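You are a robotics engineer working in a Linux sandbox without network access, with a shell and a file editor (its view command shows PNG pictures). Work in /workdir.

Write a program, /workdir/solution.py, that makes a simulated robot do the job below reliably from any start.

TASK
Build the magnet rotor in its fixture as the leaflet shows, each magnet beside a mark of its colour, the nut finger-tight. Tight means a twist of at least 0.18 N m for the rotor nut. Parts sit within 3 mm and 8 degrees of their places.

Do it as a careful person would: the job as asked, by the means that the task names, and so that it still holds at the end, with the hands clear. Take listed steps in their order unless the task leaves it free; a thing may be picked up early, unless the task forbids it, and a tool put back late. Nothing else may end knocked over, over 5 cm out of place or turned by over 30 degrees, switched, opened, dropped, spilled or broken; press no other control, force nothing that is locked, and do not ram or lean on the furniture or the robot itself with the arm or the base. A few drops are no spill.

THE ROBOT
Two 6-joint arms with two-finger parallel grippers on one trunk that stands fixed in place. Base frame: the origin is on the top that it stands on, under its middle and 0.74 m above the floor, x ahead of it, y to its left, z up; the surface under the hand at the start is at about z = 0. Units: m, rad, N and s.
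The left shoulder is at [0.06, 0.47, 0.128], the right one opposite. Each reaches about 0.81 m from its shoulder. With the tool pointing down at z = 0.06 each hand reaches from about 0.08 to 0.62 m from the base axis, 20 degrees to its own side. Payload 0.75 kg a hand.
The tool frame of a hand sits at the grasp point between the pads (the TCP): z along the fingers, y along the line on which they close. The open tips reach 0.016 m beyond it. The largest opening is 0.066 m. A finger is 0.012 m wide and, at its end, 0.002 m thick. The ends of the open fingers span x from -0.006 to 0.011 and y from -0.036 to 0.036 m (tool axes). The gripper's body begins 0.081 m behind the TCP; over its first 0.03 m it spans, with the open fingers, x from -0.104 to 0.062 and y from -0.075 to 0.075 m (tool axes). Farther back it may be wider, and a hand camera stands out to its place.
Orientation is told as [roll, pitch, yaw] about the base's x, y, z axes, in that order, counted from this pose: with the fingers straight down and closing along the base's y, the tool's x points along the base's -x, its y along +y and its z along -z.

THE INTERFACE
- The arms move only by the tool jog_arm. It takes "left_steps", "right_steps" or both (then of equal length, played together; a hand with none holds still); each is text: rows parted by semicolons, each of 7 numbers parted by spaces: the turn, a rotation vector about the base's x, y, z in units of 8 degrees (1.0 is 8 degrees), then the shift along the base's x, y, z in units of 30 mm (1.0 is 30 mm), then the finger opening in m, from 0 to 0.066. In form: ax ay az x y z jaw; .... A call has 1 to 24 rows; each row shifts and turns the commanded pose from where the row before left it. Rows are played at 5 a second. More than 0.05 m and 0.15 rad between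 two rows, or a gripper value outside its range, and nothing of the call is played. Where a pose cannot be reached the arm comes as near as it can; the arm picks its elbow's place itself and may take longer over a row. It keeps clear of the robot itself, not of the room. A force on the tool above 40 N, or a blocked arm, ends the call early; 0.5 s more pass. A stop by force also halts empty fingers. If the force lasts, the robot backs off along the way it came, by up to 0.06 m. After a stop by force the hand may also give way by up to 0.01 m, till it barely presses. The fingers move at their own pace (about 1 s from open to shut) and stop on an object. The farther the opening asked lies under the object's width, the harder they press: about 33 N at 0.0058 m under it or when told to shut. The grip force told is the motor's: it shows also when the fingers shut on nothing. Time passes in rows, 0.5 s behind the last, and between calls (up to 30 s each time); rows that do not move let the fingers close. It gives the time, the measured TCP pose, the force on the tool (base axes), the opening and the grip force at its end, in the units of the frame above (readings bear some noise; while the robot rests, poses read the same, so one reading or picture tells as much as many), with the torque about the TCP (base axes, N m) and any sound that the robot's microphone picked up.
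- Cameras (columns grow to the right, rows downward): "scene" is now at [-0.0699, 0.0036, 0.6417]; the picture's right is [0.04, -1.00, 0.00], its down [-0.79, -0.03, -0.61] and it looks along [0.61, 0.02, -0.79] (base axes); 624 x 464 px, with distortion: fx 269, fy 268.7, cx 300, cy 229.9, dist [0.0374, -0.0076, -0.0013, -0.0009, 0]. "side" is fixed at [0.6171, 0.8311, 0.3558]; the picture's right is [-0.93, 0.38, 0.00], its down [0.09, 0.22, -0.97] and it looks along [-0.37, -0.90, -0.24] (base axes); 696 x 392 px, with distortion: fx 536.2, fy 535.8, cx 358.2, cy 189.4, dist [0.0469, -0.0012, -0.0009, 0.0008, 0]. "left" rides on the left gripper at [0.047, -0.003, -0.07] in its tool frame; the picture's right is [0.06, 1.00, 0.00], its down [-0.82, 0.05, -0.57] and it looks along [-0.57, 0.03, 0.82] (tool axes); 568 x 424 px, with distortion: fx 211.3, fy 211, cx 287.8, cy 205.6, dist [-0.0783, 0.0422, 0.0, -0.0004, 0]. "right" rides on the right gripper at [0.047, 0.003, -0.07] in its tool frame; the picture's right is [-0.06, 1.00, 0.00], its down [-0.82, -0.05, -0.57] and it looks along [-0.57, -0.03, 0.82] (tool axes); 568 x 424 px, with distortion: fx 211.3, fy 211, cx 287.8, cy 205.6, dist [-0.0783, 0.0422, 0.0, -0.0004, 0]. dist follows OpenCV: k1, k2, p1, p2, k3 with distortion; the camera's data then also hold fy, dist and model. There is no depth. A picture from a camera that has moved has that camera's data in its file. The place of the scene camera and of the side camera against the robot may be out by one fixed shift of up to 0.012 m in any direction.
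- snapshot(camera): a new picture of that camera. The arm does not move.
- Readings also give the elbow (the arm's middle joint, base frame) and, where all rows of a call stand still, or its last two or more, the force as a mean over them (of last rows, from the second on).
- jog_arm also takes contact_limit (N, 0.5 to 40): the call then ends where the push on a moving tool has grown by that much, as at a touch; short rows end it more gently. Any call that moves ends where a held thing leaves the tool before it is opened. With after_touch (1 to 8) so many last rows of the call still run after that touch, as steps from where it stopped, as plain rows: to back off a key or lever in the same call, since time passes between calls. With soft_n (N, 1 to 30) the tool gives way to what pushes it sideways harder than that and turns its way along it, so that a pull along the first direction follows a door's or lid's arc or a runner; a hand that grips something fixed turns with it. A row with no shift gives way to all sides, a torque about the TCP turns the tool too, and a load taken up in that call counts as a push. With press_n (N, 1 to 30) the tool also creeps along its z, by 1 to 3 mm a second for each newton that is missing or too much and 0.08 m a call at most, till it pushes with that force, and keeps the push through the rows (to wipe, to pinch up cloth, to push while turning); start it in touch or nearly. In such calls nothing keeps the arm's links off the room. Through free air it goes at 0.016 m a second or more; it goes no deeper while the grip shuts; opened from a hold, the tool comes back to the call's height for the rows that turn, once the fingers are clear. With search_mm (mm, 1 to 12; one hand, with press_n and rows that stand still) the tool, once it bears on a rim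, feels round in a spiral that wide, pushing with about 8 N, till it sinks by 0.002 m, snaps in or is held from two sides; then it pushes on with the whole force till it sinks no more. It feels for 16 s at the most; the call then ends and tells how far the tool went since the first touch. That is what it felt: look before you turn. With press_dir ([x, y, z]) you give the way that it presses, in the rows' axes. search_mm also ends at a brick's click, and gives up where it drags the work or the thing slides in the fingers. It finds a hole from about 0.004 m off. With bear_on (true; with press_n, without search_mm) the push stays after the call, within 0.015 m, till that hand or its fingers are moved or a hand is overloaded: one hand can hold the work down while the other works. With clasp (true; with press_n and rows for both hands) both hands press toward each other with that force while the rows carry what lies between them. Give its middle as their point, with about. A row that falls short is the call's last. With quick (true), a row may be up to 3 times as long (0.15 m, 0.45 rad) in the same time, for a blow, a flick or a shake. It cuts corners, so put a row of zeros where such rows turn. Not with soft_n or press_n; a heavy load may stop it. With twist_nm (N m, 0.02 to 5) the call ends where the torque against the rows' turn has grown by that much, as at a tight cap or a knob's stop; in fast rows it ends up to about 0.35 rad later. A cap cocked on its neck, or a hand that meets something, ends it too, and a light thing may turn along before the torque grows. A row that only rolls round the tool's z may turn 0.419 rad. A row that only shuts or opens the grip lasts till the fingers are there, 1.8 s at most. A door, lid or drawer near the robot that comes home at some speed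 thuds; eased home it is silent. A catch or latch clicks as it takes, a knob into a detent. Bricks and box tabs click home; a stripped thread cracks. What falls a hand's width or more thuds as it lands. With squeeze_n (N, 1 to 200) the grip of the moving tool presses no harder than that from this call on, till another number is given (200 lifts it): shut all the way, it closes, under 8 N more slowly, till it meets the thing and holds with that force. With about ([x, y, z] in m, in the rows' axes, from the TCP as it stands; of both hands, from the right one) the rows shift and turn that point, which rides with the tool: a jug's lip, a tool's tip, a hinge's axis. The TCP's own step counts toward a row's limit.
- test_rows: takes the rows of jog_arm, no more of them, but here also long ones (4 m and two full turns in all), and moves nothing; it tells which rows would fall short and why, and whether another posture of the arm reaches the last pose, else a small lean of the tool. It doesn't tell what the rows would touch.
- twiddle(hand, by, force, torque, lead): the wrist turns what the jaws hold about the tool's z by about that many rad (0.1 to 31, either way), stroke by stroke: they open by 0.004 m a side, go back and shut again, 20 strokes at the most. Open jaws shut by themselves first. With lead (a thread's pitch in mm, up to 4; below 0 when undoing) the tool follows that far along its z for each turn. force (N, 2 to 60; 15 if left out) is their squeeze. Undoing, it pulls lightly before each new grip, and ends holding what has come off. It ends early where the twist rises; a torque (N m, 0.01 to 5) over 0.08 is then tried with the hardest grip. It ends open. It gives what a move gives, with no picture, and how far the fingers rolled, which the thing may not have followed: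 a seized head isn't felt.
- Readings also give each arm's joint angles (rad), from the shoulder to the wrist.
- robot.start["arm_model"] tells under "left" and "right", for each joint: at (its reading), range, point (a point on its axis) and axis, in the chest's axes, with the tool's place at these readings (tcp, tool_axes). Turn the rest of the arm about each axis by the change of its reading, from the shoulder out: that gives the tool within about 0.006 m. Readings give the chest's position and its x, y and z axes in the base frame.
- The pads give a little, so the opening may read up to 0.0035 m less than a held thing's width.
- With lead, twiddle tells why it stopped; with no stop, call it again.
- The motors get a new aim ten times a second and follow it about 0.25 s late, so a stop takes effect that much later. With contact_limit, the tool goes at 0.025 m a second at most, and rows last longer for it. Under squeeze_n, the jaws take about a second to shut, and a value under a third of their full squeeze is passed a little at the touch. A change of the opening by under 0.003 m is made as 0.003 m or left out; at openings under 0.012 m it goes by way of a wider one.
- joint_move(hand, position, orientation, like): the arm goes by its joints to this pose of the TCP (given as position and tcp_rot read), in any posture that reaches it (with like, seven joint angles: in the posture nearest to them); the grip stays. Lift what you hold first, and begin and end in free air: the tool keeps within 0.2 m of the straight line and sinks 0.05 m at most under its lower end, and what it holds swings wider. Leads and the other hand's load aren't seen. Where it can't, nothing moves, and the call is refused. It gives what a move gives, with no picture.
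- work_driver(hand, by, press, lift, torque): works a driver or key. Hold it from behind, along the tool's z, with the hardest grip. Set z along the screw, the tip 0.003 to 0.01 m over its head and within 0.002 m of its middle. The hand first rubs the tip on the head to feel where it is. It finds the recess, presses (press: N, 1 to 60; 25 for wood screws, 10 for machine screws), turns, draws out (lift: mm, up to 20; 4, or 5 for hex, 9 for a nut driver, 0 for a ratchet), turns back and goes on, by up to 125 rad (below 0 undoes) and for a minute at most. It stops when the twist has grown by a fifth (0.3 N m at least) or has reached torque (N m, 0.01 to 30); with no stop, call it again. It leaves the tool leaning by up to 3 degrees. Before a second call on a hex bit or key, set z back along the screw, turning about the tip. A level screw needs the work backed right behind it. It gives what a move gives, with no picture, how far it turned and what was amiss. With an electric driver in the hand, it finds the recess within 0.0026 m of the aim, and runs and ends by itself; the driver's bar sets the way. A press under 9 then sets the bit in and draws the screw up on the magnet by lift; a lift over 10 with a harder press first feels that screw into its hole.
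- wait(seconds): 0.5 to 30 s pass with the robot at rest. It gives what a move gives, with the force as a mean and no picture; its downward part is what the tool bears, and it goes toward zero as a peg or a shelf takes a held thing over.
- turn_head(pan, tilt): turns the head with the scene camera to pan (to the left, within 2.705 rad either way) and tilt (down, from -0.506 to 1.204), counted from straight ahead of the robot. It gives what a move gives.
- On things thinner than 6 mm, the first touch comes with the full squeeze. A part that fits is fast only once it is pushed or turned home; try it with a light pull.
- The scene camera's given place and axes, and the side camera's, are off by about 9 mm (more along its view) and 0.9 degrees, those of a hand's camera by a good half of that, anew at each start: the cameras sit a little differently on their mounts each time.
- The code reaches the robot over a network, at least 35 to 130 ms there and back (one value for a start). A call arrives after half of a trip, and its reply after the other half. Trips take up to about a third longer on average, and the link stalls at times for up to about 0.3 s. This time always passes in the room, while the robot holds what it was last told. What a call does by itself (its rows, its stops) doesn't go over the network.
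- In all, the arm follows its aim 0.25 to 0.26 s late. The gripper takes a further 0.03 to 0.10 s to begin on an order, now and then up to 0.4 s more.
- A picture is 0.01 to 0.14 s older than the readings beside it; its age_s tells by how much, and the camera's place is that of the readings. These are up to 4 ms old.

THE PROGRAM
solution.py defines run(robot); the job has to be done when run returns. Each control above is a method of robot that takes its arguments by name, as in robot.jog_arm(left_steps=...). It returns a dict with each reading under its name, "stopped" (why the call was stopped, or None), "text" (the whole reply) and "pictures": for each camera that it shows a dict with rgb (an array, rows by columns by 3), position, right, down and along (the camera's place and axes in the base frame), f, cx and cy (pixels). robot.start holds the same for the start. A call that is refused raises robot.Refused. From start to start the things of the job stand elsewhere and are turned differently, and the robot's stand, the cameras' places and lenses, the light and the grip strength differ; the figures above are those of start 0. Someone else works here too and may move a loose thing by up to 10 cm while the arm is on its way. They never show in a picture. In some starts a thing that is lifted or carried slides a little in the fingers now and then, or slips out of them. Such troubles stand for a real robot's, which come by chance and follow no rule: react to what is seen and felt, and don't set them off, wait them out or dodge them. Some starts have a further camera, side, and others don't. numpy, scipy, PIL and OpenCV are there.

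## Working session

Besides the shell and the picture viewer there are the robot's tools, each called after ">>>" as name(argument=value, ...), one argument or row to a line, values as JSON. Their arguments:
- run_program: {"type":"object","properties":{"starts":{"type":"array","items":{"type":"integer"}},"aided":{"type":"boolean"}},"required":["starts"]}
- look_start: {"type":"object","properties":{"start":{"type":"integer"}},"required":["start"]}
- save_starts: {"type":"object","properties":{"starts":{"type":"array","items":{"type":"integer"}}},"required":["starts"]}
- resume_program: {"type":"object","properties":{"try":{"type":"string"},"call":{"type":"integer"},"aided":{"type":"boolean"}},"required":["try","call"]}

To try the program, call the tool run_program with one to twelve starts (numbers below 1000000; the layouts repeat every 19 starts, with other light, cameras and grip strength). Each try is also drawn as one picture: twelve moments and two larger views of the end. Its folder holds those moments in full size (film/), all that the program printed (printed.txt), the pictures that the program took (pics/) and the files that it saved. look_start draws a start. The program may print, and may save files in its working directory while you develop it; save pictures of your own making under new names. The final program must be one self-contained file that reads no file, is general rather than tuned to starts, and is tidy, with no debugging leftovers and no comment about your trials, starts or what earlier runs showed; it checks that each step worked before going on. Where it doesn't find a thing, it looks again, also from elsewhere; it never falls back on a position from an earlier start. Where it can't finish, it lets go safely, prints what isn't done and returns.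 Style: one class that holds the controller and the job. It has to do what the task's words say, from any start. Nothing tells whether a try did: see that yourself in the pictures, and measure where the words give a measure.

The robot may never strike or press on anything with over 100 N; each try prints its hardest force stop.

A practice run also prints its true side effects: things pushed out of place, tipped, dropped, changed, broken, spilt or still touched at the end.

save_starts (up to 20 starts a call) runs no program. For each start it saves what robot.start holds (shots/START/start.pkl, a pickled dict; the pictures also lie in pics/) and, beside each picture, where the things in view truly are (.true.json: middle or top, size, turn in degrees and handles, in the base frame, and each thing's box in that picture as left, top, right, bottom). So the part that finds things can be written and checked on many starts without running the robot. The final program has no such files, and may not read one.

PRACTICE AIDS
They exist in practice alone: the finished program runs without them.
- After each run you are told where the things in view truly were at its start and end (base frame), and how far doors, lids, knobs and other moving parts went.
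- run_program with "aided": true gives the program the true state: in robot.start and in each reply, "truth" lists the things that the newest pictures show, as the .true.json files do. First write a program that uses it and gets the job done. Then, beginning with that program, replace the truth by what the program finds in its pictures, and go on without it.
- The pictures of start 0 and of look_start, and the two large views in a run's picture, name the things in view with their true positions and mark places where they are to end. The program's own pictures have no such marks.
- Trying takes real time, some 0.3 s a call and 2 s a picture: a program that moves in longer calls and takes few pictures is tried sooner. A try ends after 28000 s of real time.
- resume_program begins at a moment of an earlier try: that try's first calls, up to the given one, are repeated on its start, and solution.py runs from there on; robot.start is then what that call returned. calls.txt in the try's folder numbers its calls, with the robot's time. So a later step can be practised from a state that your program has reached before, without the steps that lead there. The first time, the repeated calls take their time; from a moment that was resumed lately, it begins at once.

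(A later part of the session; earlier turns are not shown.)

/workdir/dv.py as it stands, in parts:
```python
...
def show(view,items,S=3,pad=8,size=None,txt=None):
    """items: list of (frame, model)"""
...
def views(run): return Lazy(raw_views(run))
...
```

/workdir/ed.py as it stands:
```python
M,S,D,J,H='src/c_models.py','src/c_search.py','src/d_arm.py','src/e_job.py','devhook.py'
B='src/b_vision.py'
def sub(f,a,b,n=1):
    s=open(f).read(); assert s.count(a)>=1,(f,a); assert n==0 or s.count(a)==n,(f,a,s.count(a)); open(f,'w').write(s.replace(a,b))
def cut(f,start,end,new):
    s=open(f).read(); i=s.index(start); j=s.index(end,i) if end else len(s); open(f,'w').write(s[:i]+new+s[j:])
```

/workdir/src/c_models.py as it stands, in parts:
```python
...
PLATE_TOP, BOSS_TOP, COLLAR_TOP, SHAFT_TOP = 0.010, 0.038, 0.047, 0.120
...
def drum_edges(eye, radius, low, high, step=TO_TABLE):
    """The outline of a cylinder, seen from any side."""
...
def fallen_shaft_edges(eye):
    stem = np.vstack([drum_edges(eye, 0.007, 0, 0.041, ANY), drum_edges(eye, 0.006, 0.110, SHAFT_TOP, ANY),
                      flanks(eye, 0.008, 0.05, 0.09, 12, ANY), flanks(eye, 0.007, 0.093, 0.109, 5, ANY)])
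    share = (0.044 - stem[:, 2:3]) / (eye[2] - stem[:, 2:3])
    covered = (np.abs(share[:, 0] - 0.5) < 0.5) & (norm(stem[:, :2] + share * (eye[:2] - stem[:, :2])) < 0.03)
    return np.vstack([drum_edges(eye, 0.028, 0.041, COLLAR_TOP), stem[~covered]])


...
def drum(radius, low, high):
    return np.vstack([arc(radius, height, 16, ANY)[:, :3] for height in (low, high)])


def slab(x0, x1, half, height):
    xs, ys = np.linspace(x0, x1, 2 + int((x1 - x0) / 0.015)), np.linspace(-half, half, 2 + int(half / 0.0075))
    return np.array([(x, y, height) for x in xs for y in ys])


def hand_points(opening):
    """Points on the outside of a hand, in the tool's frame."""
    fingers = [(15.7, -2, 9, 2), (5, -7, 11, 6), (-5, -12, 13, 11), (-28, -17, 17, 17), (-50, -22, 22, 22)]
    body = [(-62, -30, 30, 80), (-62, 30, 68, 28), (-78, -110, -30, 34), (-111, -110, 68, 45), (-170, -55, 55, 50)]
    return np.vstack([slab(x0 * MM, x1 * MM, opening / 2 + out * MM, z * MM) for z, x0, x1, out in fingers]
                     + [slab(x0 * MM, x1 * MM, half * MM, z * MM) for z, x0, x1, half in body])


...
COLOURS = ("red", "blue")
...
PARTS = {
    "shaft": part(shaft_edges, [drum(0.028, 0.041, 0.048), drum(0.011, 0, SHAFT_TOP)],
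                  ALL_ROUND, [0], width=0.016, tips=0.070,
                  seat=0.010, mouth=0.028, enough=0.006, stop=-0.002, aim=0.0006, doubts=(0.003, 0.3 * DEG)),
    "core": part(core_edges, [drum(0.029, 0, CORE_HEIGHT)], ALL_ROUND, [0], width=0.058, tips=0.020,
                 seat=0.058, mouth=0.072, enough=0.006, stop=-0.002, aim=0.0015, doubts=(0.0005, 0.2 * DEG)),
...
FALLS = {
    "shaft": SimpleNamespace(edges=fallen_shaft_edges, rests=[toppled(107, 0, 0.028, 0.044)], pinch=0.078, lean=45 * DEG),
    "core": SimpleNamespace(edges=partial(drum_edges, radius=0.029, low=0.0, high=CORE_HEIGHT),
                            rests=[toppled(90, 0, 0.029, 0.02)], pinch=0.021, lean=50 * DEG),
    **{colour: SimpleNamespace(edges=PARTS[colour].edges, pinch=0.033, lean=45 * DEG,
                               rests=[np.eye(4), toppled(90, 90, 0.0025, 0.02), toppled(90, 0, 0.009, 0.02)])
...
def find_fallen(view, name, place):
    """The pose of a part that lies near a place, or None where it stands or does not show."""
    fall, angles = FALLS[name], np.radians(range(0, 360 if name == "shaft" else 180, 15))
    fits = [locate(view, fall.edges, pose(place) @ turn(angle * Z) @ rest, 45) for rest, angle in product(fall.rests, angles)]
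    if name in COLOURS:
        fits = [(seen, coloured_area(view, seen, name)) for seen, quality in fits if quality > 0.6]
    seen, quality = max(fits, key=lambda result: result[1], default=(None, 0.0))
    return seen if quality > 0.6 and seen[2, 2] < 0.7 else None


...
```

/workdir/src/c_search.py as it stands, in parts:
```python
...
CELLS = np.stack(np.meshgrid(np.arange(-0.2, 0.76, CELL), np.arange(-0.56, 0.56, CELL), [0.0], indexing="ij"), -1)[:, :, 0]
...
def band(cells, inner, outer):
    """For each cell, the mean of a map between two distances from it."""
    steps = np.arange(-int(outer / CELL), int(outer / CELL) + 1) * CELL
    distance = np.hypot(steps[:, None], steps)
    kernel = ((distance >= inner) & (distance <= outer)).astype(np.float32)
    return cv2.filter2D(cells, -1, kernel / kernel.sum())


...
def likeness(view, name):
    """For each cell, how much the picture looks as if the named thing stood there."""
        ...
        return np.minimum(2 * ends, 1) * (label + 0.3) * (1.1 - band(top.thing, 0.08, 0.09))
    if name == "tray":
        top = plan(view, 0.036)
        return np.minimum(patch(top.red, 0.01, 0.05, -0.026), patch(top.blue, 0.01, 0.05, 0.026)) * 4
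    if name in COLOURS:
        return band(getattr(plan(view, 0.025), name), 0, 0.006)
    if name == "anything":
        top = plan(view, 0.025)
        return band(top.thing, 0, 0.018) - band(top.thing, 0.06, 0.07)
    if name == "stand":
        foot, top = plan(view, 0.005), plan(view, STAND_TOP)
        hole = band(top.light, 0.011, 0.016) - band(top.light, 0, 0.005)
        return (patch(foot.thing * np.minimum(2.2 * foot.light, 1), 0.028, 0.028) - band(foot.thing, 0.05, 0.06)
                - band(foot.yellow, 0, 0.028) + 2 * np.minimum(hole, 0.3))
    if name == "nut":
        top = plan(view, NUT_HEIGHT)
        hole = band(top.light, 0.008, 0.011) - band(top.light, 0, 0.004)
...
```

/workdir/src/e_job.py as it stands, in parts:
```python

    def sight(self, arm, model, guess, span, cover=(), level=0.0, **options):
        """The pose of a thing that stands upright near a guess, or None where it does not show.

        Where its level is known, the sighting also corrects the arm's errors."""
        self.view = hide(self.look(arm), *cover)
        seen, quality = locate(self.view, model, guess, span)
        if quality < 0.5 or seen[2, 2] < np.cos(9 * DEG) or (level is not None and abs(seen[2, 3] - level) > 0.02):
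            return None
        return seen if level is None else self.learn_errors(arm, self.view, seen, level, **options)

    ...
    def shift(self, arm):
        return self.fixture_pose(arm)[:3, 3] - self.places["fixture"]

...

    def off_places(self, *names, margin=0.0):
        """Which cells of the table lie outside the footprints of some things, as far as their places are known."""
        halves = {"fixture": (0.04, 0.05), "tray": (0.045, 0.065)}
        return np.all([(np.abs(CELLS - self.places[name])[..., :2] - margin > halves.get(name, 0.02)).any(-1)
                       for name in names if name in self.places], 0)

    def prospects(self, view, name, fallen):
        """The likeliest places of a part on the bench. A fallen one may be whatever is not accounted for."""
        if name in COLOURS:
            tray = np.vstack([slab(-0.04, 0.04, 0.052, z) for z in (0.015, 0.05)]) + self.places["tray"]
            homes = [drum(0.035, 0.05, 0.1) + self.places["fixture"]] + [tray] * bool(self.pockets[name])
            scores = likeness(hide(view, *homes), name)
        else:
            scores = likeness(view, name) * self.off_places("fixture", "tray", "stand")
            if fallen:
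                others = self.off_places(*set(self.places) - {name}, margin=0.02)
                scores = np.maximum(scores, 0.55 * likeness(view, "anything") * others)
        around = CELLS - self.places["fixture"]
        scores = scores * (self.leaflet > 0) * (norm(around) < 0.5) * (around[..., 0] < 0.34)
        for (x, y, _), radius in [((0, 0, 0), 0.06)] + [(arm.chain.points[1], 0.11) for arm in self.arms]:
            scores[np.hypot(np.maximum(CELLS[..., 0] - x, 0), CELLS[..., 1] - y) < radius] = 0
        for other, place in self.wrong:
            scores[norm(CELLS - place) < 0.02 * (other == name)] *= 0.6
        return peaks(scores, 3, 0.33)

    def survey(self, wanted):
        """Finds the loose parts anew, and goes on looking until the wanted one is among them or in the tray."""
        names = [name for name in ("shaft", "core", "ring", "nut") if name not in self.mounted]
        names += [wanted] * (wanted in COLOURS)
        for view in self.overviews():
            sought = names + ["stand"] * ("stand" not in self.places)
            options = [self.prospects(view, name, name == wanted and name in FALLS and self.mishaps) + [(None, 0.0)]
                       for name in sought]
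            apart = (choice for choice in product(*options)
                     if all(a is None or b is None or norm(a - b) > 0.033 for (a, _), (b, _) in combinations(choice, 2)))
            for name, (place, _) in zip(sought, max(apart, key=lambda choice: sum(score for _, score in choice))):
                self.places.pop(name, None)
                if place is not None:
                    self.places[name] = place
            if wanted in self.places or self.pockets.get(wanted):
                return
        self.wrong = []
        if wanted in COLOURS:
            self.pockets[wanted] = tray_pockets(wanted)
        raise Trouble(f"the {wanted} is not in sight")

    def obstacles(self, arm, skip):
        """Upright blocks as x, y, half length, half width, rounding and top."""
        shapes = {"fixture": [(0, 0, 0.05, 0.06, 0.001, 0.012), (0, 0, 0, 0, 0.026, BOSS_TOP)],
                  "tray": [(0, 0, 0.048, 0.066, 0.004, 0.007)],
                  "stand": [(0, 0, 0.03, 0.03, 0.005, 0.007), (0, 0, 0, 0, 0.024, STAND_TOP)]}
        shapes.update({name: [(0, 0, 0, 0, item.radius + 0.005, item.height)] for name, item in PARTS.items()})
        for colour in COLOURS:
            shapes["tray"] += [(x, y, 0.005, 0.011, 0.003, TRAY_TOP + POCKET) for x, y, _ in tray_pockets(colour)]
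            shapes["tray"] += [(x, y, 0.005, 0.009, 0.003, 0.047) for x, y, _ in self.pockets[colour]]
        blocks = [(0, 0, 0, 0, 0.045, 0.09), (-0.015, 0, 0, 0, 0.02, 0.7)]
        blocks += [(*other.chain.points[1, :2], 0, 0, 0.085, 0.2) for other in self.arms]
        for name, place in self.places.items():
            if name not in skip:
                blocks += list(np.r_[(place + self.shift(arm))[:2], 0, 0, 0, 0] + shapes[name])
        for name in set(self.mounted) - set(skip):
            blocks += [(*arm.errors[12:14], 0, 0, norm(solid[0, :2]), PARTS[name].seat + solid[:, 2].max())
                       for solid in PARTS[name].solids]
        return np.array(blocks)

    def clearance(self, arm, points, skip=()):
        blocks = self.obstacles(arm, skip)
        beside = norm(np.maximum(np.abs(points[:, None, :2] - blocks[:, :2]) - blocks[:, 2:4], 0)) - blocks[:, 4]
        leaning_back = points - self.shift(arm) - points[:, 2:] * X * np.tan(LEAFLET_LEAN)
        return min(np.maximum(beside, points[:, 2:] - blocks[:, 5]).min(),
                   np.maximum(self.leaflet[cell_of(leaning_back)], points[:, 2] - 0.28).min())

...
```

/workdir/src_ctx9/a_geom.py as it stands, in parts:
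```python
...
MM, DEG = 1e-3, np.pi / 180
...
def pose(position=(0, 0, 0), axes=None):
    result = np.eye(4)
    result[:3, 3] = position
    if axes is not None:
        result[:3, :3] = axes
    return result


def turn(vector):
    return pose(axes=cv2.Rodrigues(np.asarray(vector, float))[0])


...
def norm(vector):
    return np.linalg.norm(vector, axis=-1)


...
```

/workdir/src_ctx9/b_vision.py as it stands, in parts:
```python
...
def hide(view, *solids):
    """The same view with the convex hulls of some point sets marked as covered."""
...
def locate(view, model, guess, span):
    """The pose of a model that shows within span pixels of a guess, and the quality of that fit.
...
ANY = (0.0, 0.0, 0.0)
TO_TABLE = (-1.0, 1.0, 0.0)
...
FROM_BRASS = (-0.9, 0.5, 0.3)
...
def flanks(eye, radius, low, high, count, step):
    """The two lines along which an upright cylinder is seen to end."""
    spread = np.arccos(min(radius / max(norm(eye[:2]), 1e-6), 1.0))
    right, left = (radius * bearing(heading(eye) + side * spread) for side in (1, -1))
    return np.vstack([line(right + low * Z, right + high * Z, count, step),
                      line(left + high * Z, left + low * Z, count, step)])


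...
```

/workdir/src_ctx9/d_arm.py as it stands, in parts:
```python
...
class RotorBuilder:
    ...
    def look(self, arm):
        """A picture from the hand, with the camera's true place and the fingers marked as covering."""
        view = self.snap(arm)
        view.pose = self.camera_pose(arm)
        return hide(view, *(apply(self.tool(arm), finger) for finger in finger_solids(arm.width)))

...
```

View /workdir/v/a.png

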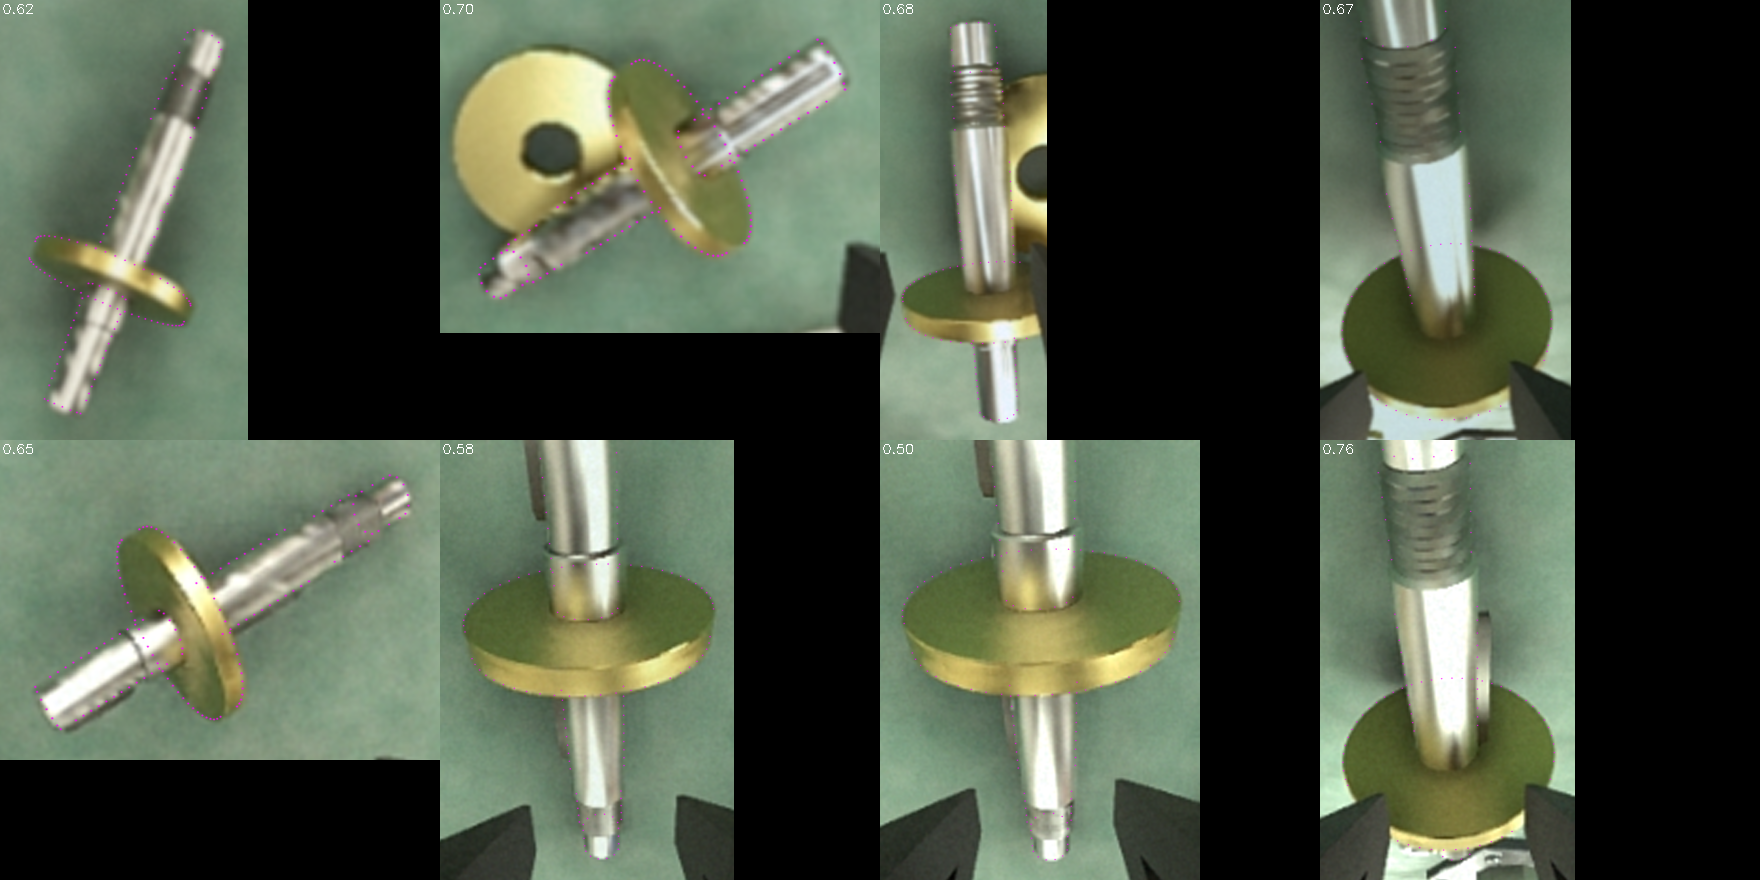

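```bash
cd /workdir && cat > t62.py <<'E'
from dv import *
C=[('049_start82',21,(.43,.32)),('044_start68',21,(.145,-.055)),('049_start78',21,None),('049_start78',22,None),('049_start78',28,None),('049_start81',23,None),('049_start81',24,None),('049_start81',25,None),('049_start81',30,None)]
f=FALLS['shaft']; D=[]
for r,i,xy in C:
    t,v,fr=views(r)[i]
    D.append((v,max((locate(v,f.edges,pose([*xy,0])@turn(a*DEG*Z)@f.rests[0],45) for a in range(150,360,15)),key=lambda x:x[1])[0] if xy else fr[0]))
def mk(cs,ss,d=0):
    def m(eye):
        stem = np.vstack([drum_edges(eye, 0.007+d, 0, 0.028, ss), drum_edges(eye, 0.006+d, 0.110, SHAFT_TOP, ss),
                      flanks(eye, 0.008+d, 0.03, 0.092, 18, ss), flanks(eye, 0.007+d, 0.093, 0.109, 5, ss)])
        share = (0.044 - stem[:, 2:3]) / (eye[2] - stem[:, 2:3])
        covered = (np.abs(share[:, 0] - 0.5) < 0.5) & (norm(stem[:, :2] + share * (eye[:2] - stem[:, :2])) < 0.03)
        return np.vstack([drum_edges(eye, 0.028, 0.041, COLLAR_TOP,cs), stem[~covered]])
    return m
for cs in (TO_TABLE,FROM_BRASS,(-.6,.1,.6),ANY):
    for ss,d in ((ANY,0),(TO_TABLE,0),(TO_TABLE,-.0004),((-1,.8,0),-.0002)):
        m=mk(cs,ss,d); q=[locate(v,m,s,8)[1] for v,s in D]; print(cs,ss,d,np.round(q,2),np.round(np.mean(q),2))
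E
python t62.py
```

```text
(-1.0, 1.0, 0.0) (0.0, 0.0, 0.0) 0 [0.57 0.74 0.78 0.65 0.63 0.7  0.53 0.51 0.74] 0.65
(-1.0, 1.0, 0.0) (-1.0, 1.0, 0.0) 0 [0.49 0.53 0.68 0.54 0.43 0.47 0.45 0.52 0.56] 0.52
(-1.0, 1.0, 0.0) (-1.0, 1.0, 0.0) -0.0004 [0.53 0.53 0.67 0.53 0.47 0.47 0.49 0.52 0.56] 0.53
(-1.0, 1.0, 0.0) (-1, 0.8, 0) -0.0002 [0.51 0.55 0.67 0.49 0.54 0.64 0.47 0.45 0.55] 0.54
(-0.9, 0.5, 0.3) (0.0, 0.0, 0.0) 0 [0.54 0.72 0.7  0.59 0.54 0.67 0.55 0.56 0.69] 0.62
(-0.9, 0.5, 0.3) (-1.0, 1.0, 0.0) 0 [0.45 0.55 0.64 0.5  0.43 0.5  0.47 0.52 0.46] 0.5
(-0.9, 0.5, 0.3) (-1.0, 1.0, 0.0) -0.0004 [0.49 0.54 0.63 0.49 0.42 0.47 0.5  0.55 0.51] 0.51
(-0.9, 0.5, 0.3) (-1, 0.8, 0) -0.0002 [0.49 0.54 0.62 0.48 0.49 0.65 0.46 0.49 0.52] 0.53
(-0.6, 0.1, 0.6) (0.0, 0.0, 0.0) 0 [0.62 0.7  0.77 0.67 0.64 0.71 0.6  0.56 0.76] 0.67
(-0.6, 0.1, 0.6) (-1.0, 1.0, 0.0) 0 [0.48 0.55 0.69 0.5  0.46 0.48 0.48 0.54 0.55] 0.53
(-0.6, 0.1, 0.6) (-1.0, 1.0, 0.0) -0.0004 [0.56 0.54 0.69 0.5  0.49 0.51 0.5  0.58 0.55] 0.55
(-0.6, 0.1, 0.6) (-1, 0.8, 0) -0.0002 [0.57 0.56 0.68 0.51 0.57 0.67 0.46 0.48 0.54] 0.56
(0.0, 0.0, 0.0) (0.0, 0.0, 0.0) 0 [0.6  0.79 0.79 0.7  0.67 0.76 0.61 0.59 0.71] 0.69
(0.0, 0.0, 0.0) (-1.0, 1.0, 0.0) 0 [0.52 0.61 0.68 0.55 0.47 0.56 0.48 0.57 0.53] 0.55
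(0.0, 0.0, 0.0) (-1.0, 1.0, 0.0) -0.0004 [0.57 0.59 0.68 0.53 0.48 0.52 0.46 0.59 0.54] 0.55
(0.0, 0.0, 0.0) (-1, 0.8, 0) -0.0002 [0.55 0.57 0.7  0.52 0.57 0.7  0.44 0.5  0.52] 0.56
```

```bash
cd /workdir && python - <<'E'
from ed import *
cut(M,'''    stem = np.vstack([drum_edges(eye, 0.007, 0, 0.041''','''    share = (0.044''','''    stem = np.vstack([drum_edges(eye, 0.007, 0, 0.028, ANY), drum_edges(eye, 0.006, 0.110, SHAFT_TOP, ANY),
                      flanks(eye, 0.008, 0.03, 0.092, 18, ANY), flanks(eye, 0.007, 0.093, 0.109, 5, ANY)])
''')
sub(M,"drum_edges(eye, 0.028, 0.041, COLLAR_TOP), stem","drum_edges(eye, 0.028, 0.041, COLLAR_TOP, (-0.6, 0.1, 0.6)), stem")
sub(M,'np.radians(range(0, 360 if name == "shaft" else 180, 15))','np.radians(range(0, 360, 10) if name == "shaft" else range(0, 180, 15))')
sub(M,'return seen if quality > 0.6 and seen[2, 2] < 0.7 else None','return seen if quality > (0.48 if name == "shaft" else 0.6) and seen[2, 2] < 0.7 else None')
sub(M,'''def hand_points(opening):''','''def block_points(x, y, half_x, half_y, rounding, top):
    return np.vstack([drum(rounding, 0.0, top) + (x + i * half_x, y + j * half_y, 0) for i, j in product((-1, 1), (-1, 1))])


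def hand_points(opening):''')
sub(S,"return band(top.thing, 0, 0.018) - band(top.thing, 0.06, 0.07)","return (band(top.thing, 0, 0.012) + band(top.thing, 0, 0.024)) / 2 - band(top.thing, 0.06, 0.07)")
cut(J,'''    def off_places(''','''        around = CELLS''','''    def prospects(self, view, name, lost):
        """The likeliest places of a part on the bench. A lost one may be whatever is not accounted for."""
        if name in COLOURS:
            tray = np.vstack([slab(-0.04, 0.04, 0.052, z) for z in (0.015, 0.05)]) + self.places["tray"]
            homes = [drum(0.035, 0.05, 0.1) + self.places["fixture"]] + [tray] * bool(self.pockets[name])
            scores = likeness(hide(view, *homes), name)
        elif lost:
            view = hide(view, *(block_points(*block) for block in self.blocks([name])))
            scores = np.maximum(likeness(view, name), 0.7 * likeness(view, "anything"))
        else:
            scores = likeness(view, name)
            for other, half in (("fixture", (0.04, 0.05)), ("tray", (0.045, 0.065)), ("stand", (0.02, 0.02))):
                if other in self.places:
                    scores *= (np.abs(CELLS - self.places[other])[..., :2] > half).any(-1)
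''')
sub(J,"name == wanted and name in FALLS and self.mishaps) + [(None, 0.0)]\n                       for name in sought]","name == wanted and self.mishaps) + [(None, 0.0)] for name in sought]")
cut(J,'''    def obstacles(self, arm, skip):''','''        shapes = {''','''    def blocks(self, skip):
        """The things on the table as upright blocks: x, y, half length, half width, rounding and top."""
''')
cut(J,'''        blocks = [(0, 0, 0, 0, 0.045, 0.09)''','''        beside = norm(''','''        shapes["rotor"] = [(0, 0, 0, 0, norm(solid[0, :2]), PARTS[name].seat + solid[:, 2].max())
                           for name in set(self.mounted) - set(skip) for solid in PARTS[name].solids]
        places = {**self.places, "rotor": self.places["fixture"]}
        return np.array([np.r_[places[name], 0, 0, 0] + shape for name in places.keys() - skip for shape in shapes[name]])

    def clearance(self, arm, points, skip=()):
        body = [(0, 0, 0, 0, 0.045, 0.09), (-0.015, 0, 0, 0, 0.02, 0.7)]
        body += [(*other.chain.points[1, :2], 0, 0, 0.085, 0.2) for other in self.arms]
        blocks = np.vstack([body, self.blocks(skip) + np.r_[self.shift(arm), 0, 0, 0]])
''')
# propped parts
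cut(J,'''    def sight(self, arm, model, guess, span''','''            return None
        return seen if level''','''    def sight(self, arm, model, guess, span, cover=(), level=0.0, tilt=9 * DEG, **options):
        """The pose of a thing that stands near a guess, tilted no more than given, or None where it does not show.

        Where its level is known, the sighting also corrects the arm's errors."""
        self.view = hide(self.look(arm), *cover)
        seen, quality = locate(self.view, model, guess, span)
        if quality < 0.5 or seen[2, 2] < np.cos(tilt) or (level is not None and abs(seen[2, 3] - level) > 0.02):
''')
E
sed -n '/def sight_part/,/def pick_magnet/p;/def close_in/,/def grasp/p;/def plan_pick/,/def plan_rescue/p' src/e_job.py
```

```text
    def plan_pick(self, name, place, yaw, slot, arms, skip=()):
        """The arm and the grip for a part, and whether that arm can go on to mount it."""
        wheres = [(arm, pose(place + self.shift(arm)) @ turn(yaw * Z)) for arm in arms]
        direct = [(plan, arm) for arm, where in wheres for plan in [self.plan_direct(arm, name, where, slot, skip)] if plan]
        if direct:
            (_, held), arm = max(direct, key=lambda option: option[0][0])
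            return arm, held, True
        others = [(option, arm) for arm, where in wheres
                  for option in self.plan_grips(arm, name, where, (0.0, 0.3, -0.3, 0.55, -0.55), skip)[:1]]
        if not others:
            self.wrong.append((name, self.places.pop(name, place)))
            raise Trouble(f"the {name} is out of reach")
        (_, _, held), arm = max(others, key=lambda option: option[0][0])
        return arm, held, False

    def plan_rescue(self, arm, name, ends):
    def sight_part(self, arm, name, guess):
        """The pose of a part that stands on the table near a guess, turned as the part is, or None."""
        item, span = PARTS[name], 40
        if name in COLOURS:
            view = self.look(arm)
            fits = [locate(view, item.edges, guess @ turn(angle * Z), span) for angle in np.radians(range(0, 180, 20))]
            best = np.argmax([quality + 0.1 * (index == 0) for index, (_, quality) in enumerate(fits)])
            seen = self.sight(arm, item.edges, fits[best][0], 4, level=None)
            found = seen is not None and shows_magnet(self.view, seen, name)
            return self.stand_up(seen, name, 0.0, None) if found else None
        if name == "core":
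            view = self.look(arm)
            guess = slide(view, core_rims, guess, span)
            guess, span = fit(view, core_rims, guess, [0.015] * 3 + [0.03, 0.03, 1e-4], (6, 4, 2))[0], 4
            guess = guess @ turn(best_turn([(view, guess)], core_edges, 120 * DEG)[0] * Z)
        seen = self.sight(arm, item.edges, guess, span, doubts=item.doubts)
        if seen is not None and name == "core":
            seen = max((seen @ turn(third * 120 * DEG * Z) for third in range(3)),
                       key=lambda frame: support(self.view, frame, keyway_edges))
        if seen is not None and name == "nut":
            seen = seen @ turn(hexagon_turn(self.view, seen) * Z)
        return seen

    def pick_loose(self, name, slot):
        """Takes a part from the table, or only stands it up. Returns the arm if that can mount the part."""
        for _ in range(3):
            place, yaw = self.places[name], self.yaws.get(name, 0.0)
            arm, held, _ = self.plan_pick(name, place, yaw, slot, self.arms)
            self.take_turn(arm)
            guess = pose(place + self.shift(arm)) @ turn(yaw * Z)
            arm.jaw = OPEN
            self.wrong.append((name, self.places.pop(name)))  # until it shows there
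            self.travel(arm, self.vantage(arm, guess @ inverse(held)))
            where, fallen = self.sight_part(arm, name, guess), None
            if name in COLOURS or (name in FALLS and where is None):
                fallen = find_fallen(self.view, name, guess[:3, 3])
            if where is None and fallen is None:
                raise Trouble(f"the {name} is not where it seemed to be")
            self.wrong.pop()
            if fallen is not None:
                self.rescue(arm, name, fallen, slot)
                return None
            self.remember(arm, name, where)
            if norm(self.places[name] - place) < 0.025 and (slot is None or abs(wrap(self.yaws[name] - yaw, np.pi)) < 0.3):
                break
        where, sure = self.find_key(arm, where) if name == "shaft" else (upright(where), True)
        _, held, direct = self.plan_pick(name, self.places[name], heading(where[:3, 0]), slot, [arm])
        del self.places[name]
        where = self.close_in(arm, name, where, held)
        if where is None:
            raise Trouble(f"the {name} is no longer where it was")
        self.grasp(arm, name, where, held)
        self.lift(arm)
        return arm if direct and sure else None

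    def pick_magnet(self, colour, slot):
    def close_in(self, arm, name, where, held, level=0.0):
        """Brings the open fingers just over a standing part by sight. Returns its pose, or None if it is gone."""
        item = PARTS[name]
        above = 0.004 if name == "shaft" else item.height - item.tips + 0.006
        if name != "shaft":
            self.travel(arm, self.hover(arm, where @ inverse(held)))
        arm.jaw = approach_opening(item.width)
        self.settle(arm, pose((above + 0.01) * Z) @ where, held, pace=0.02)
        model = partial(item.edges, covered=POCKET * (level > 0)) if name in COLOURS else item.edges
        for last in (False, True):
            seen = self.sight(arm, model, where, 10, level=None if name in COLOURS else level, doubts=item.doubts)
            if seen is None or (name in COLOURS and not shows_magnet(self.view, seen, name)):
                return None
            if name == "nut":
                seen = seen @ turn(hexagon_turn(self.view, seen) * Z)
            where = self.stand_up(seen, name, level, where if name in ("shaft", "ring") else None)
            if not last:
                self.glide(arm, pose(above * Z) @ where @ inverse(held), pace=0.003)
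        return where

    def grasp(self, arm, name, where, held):
```

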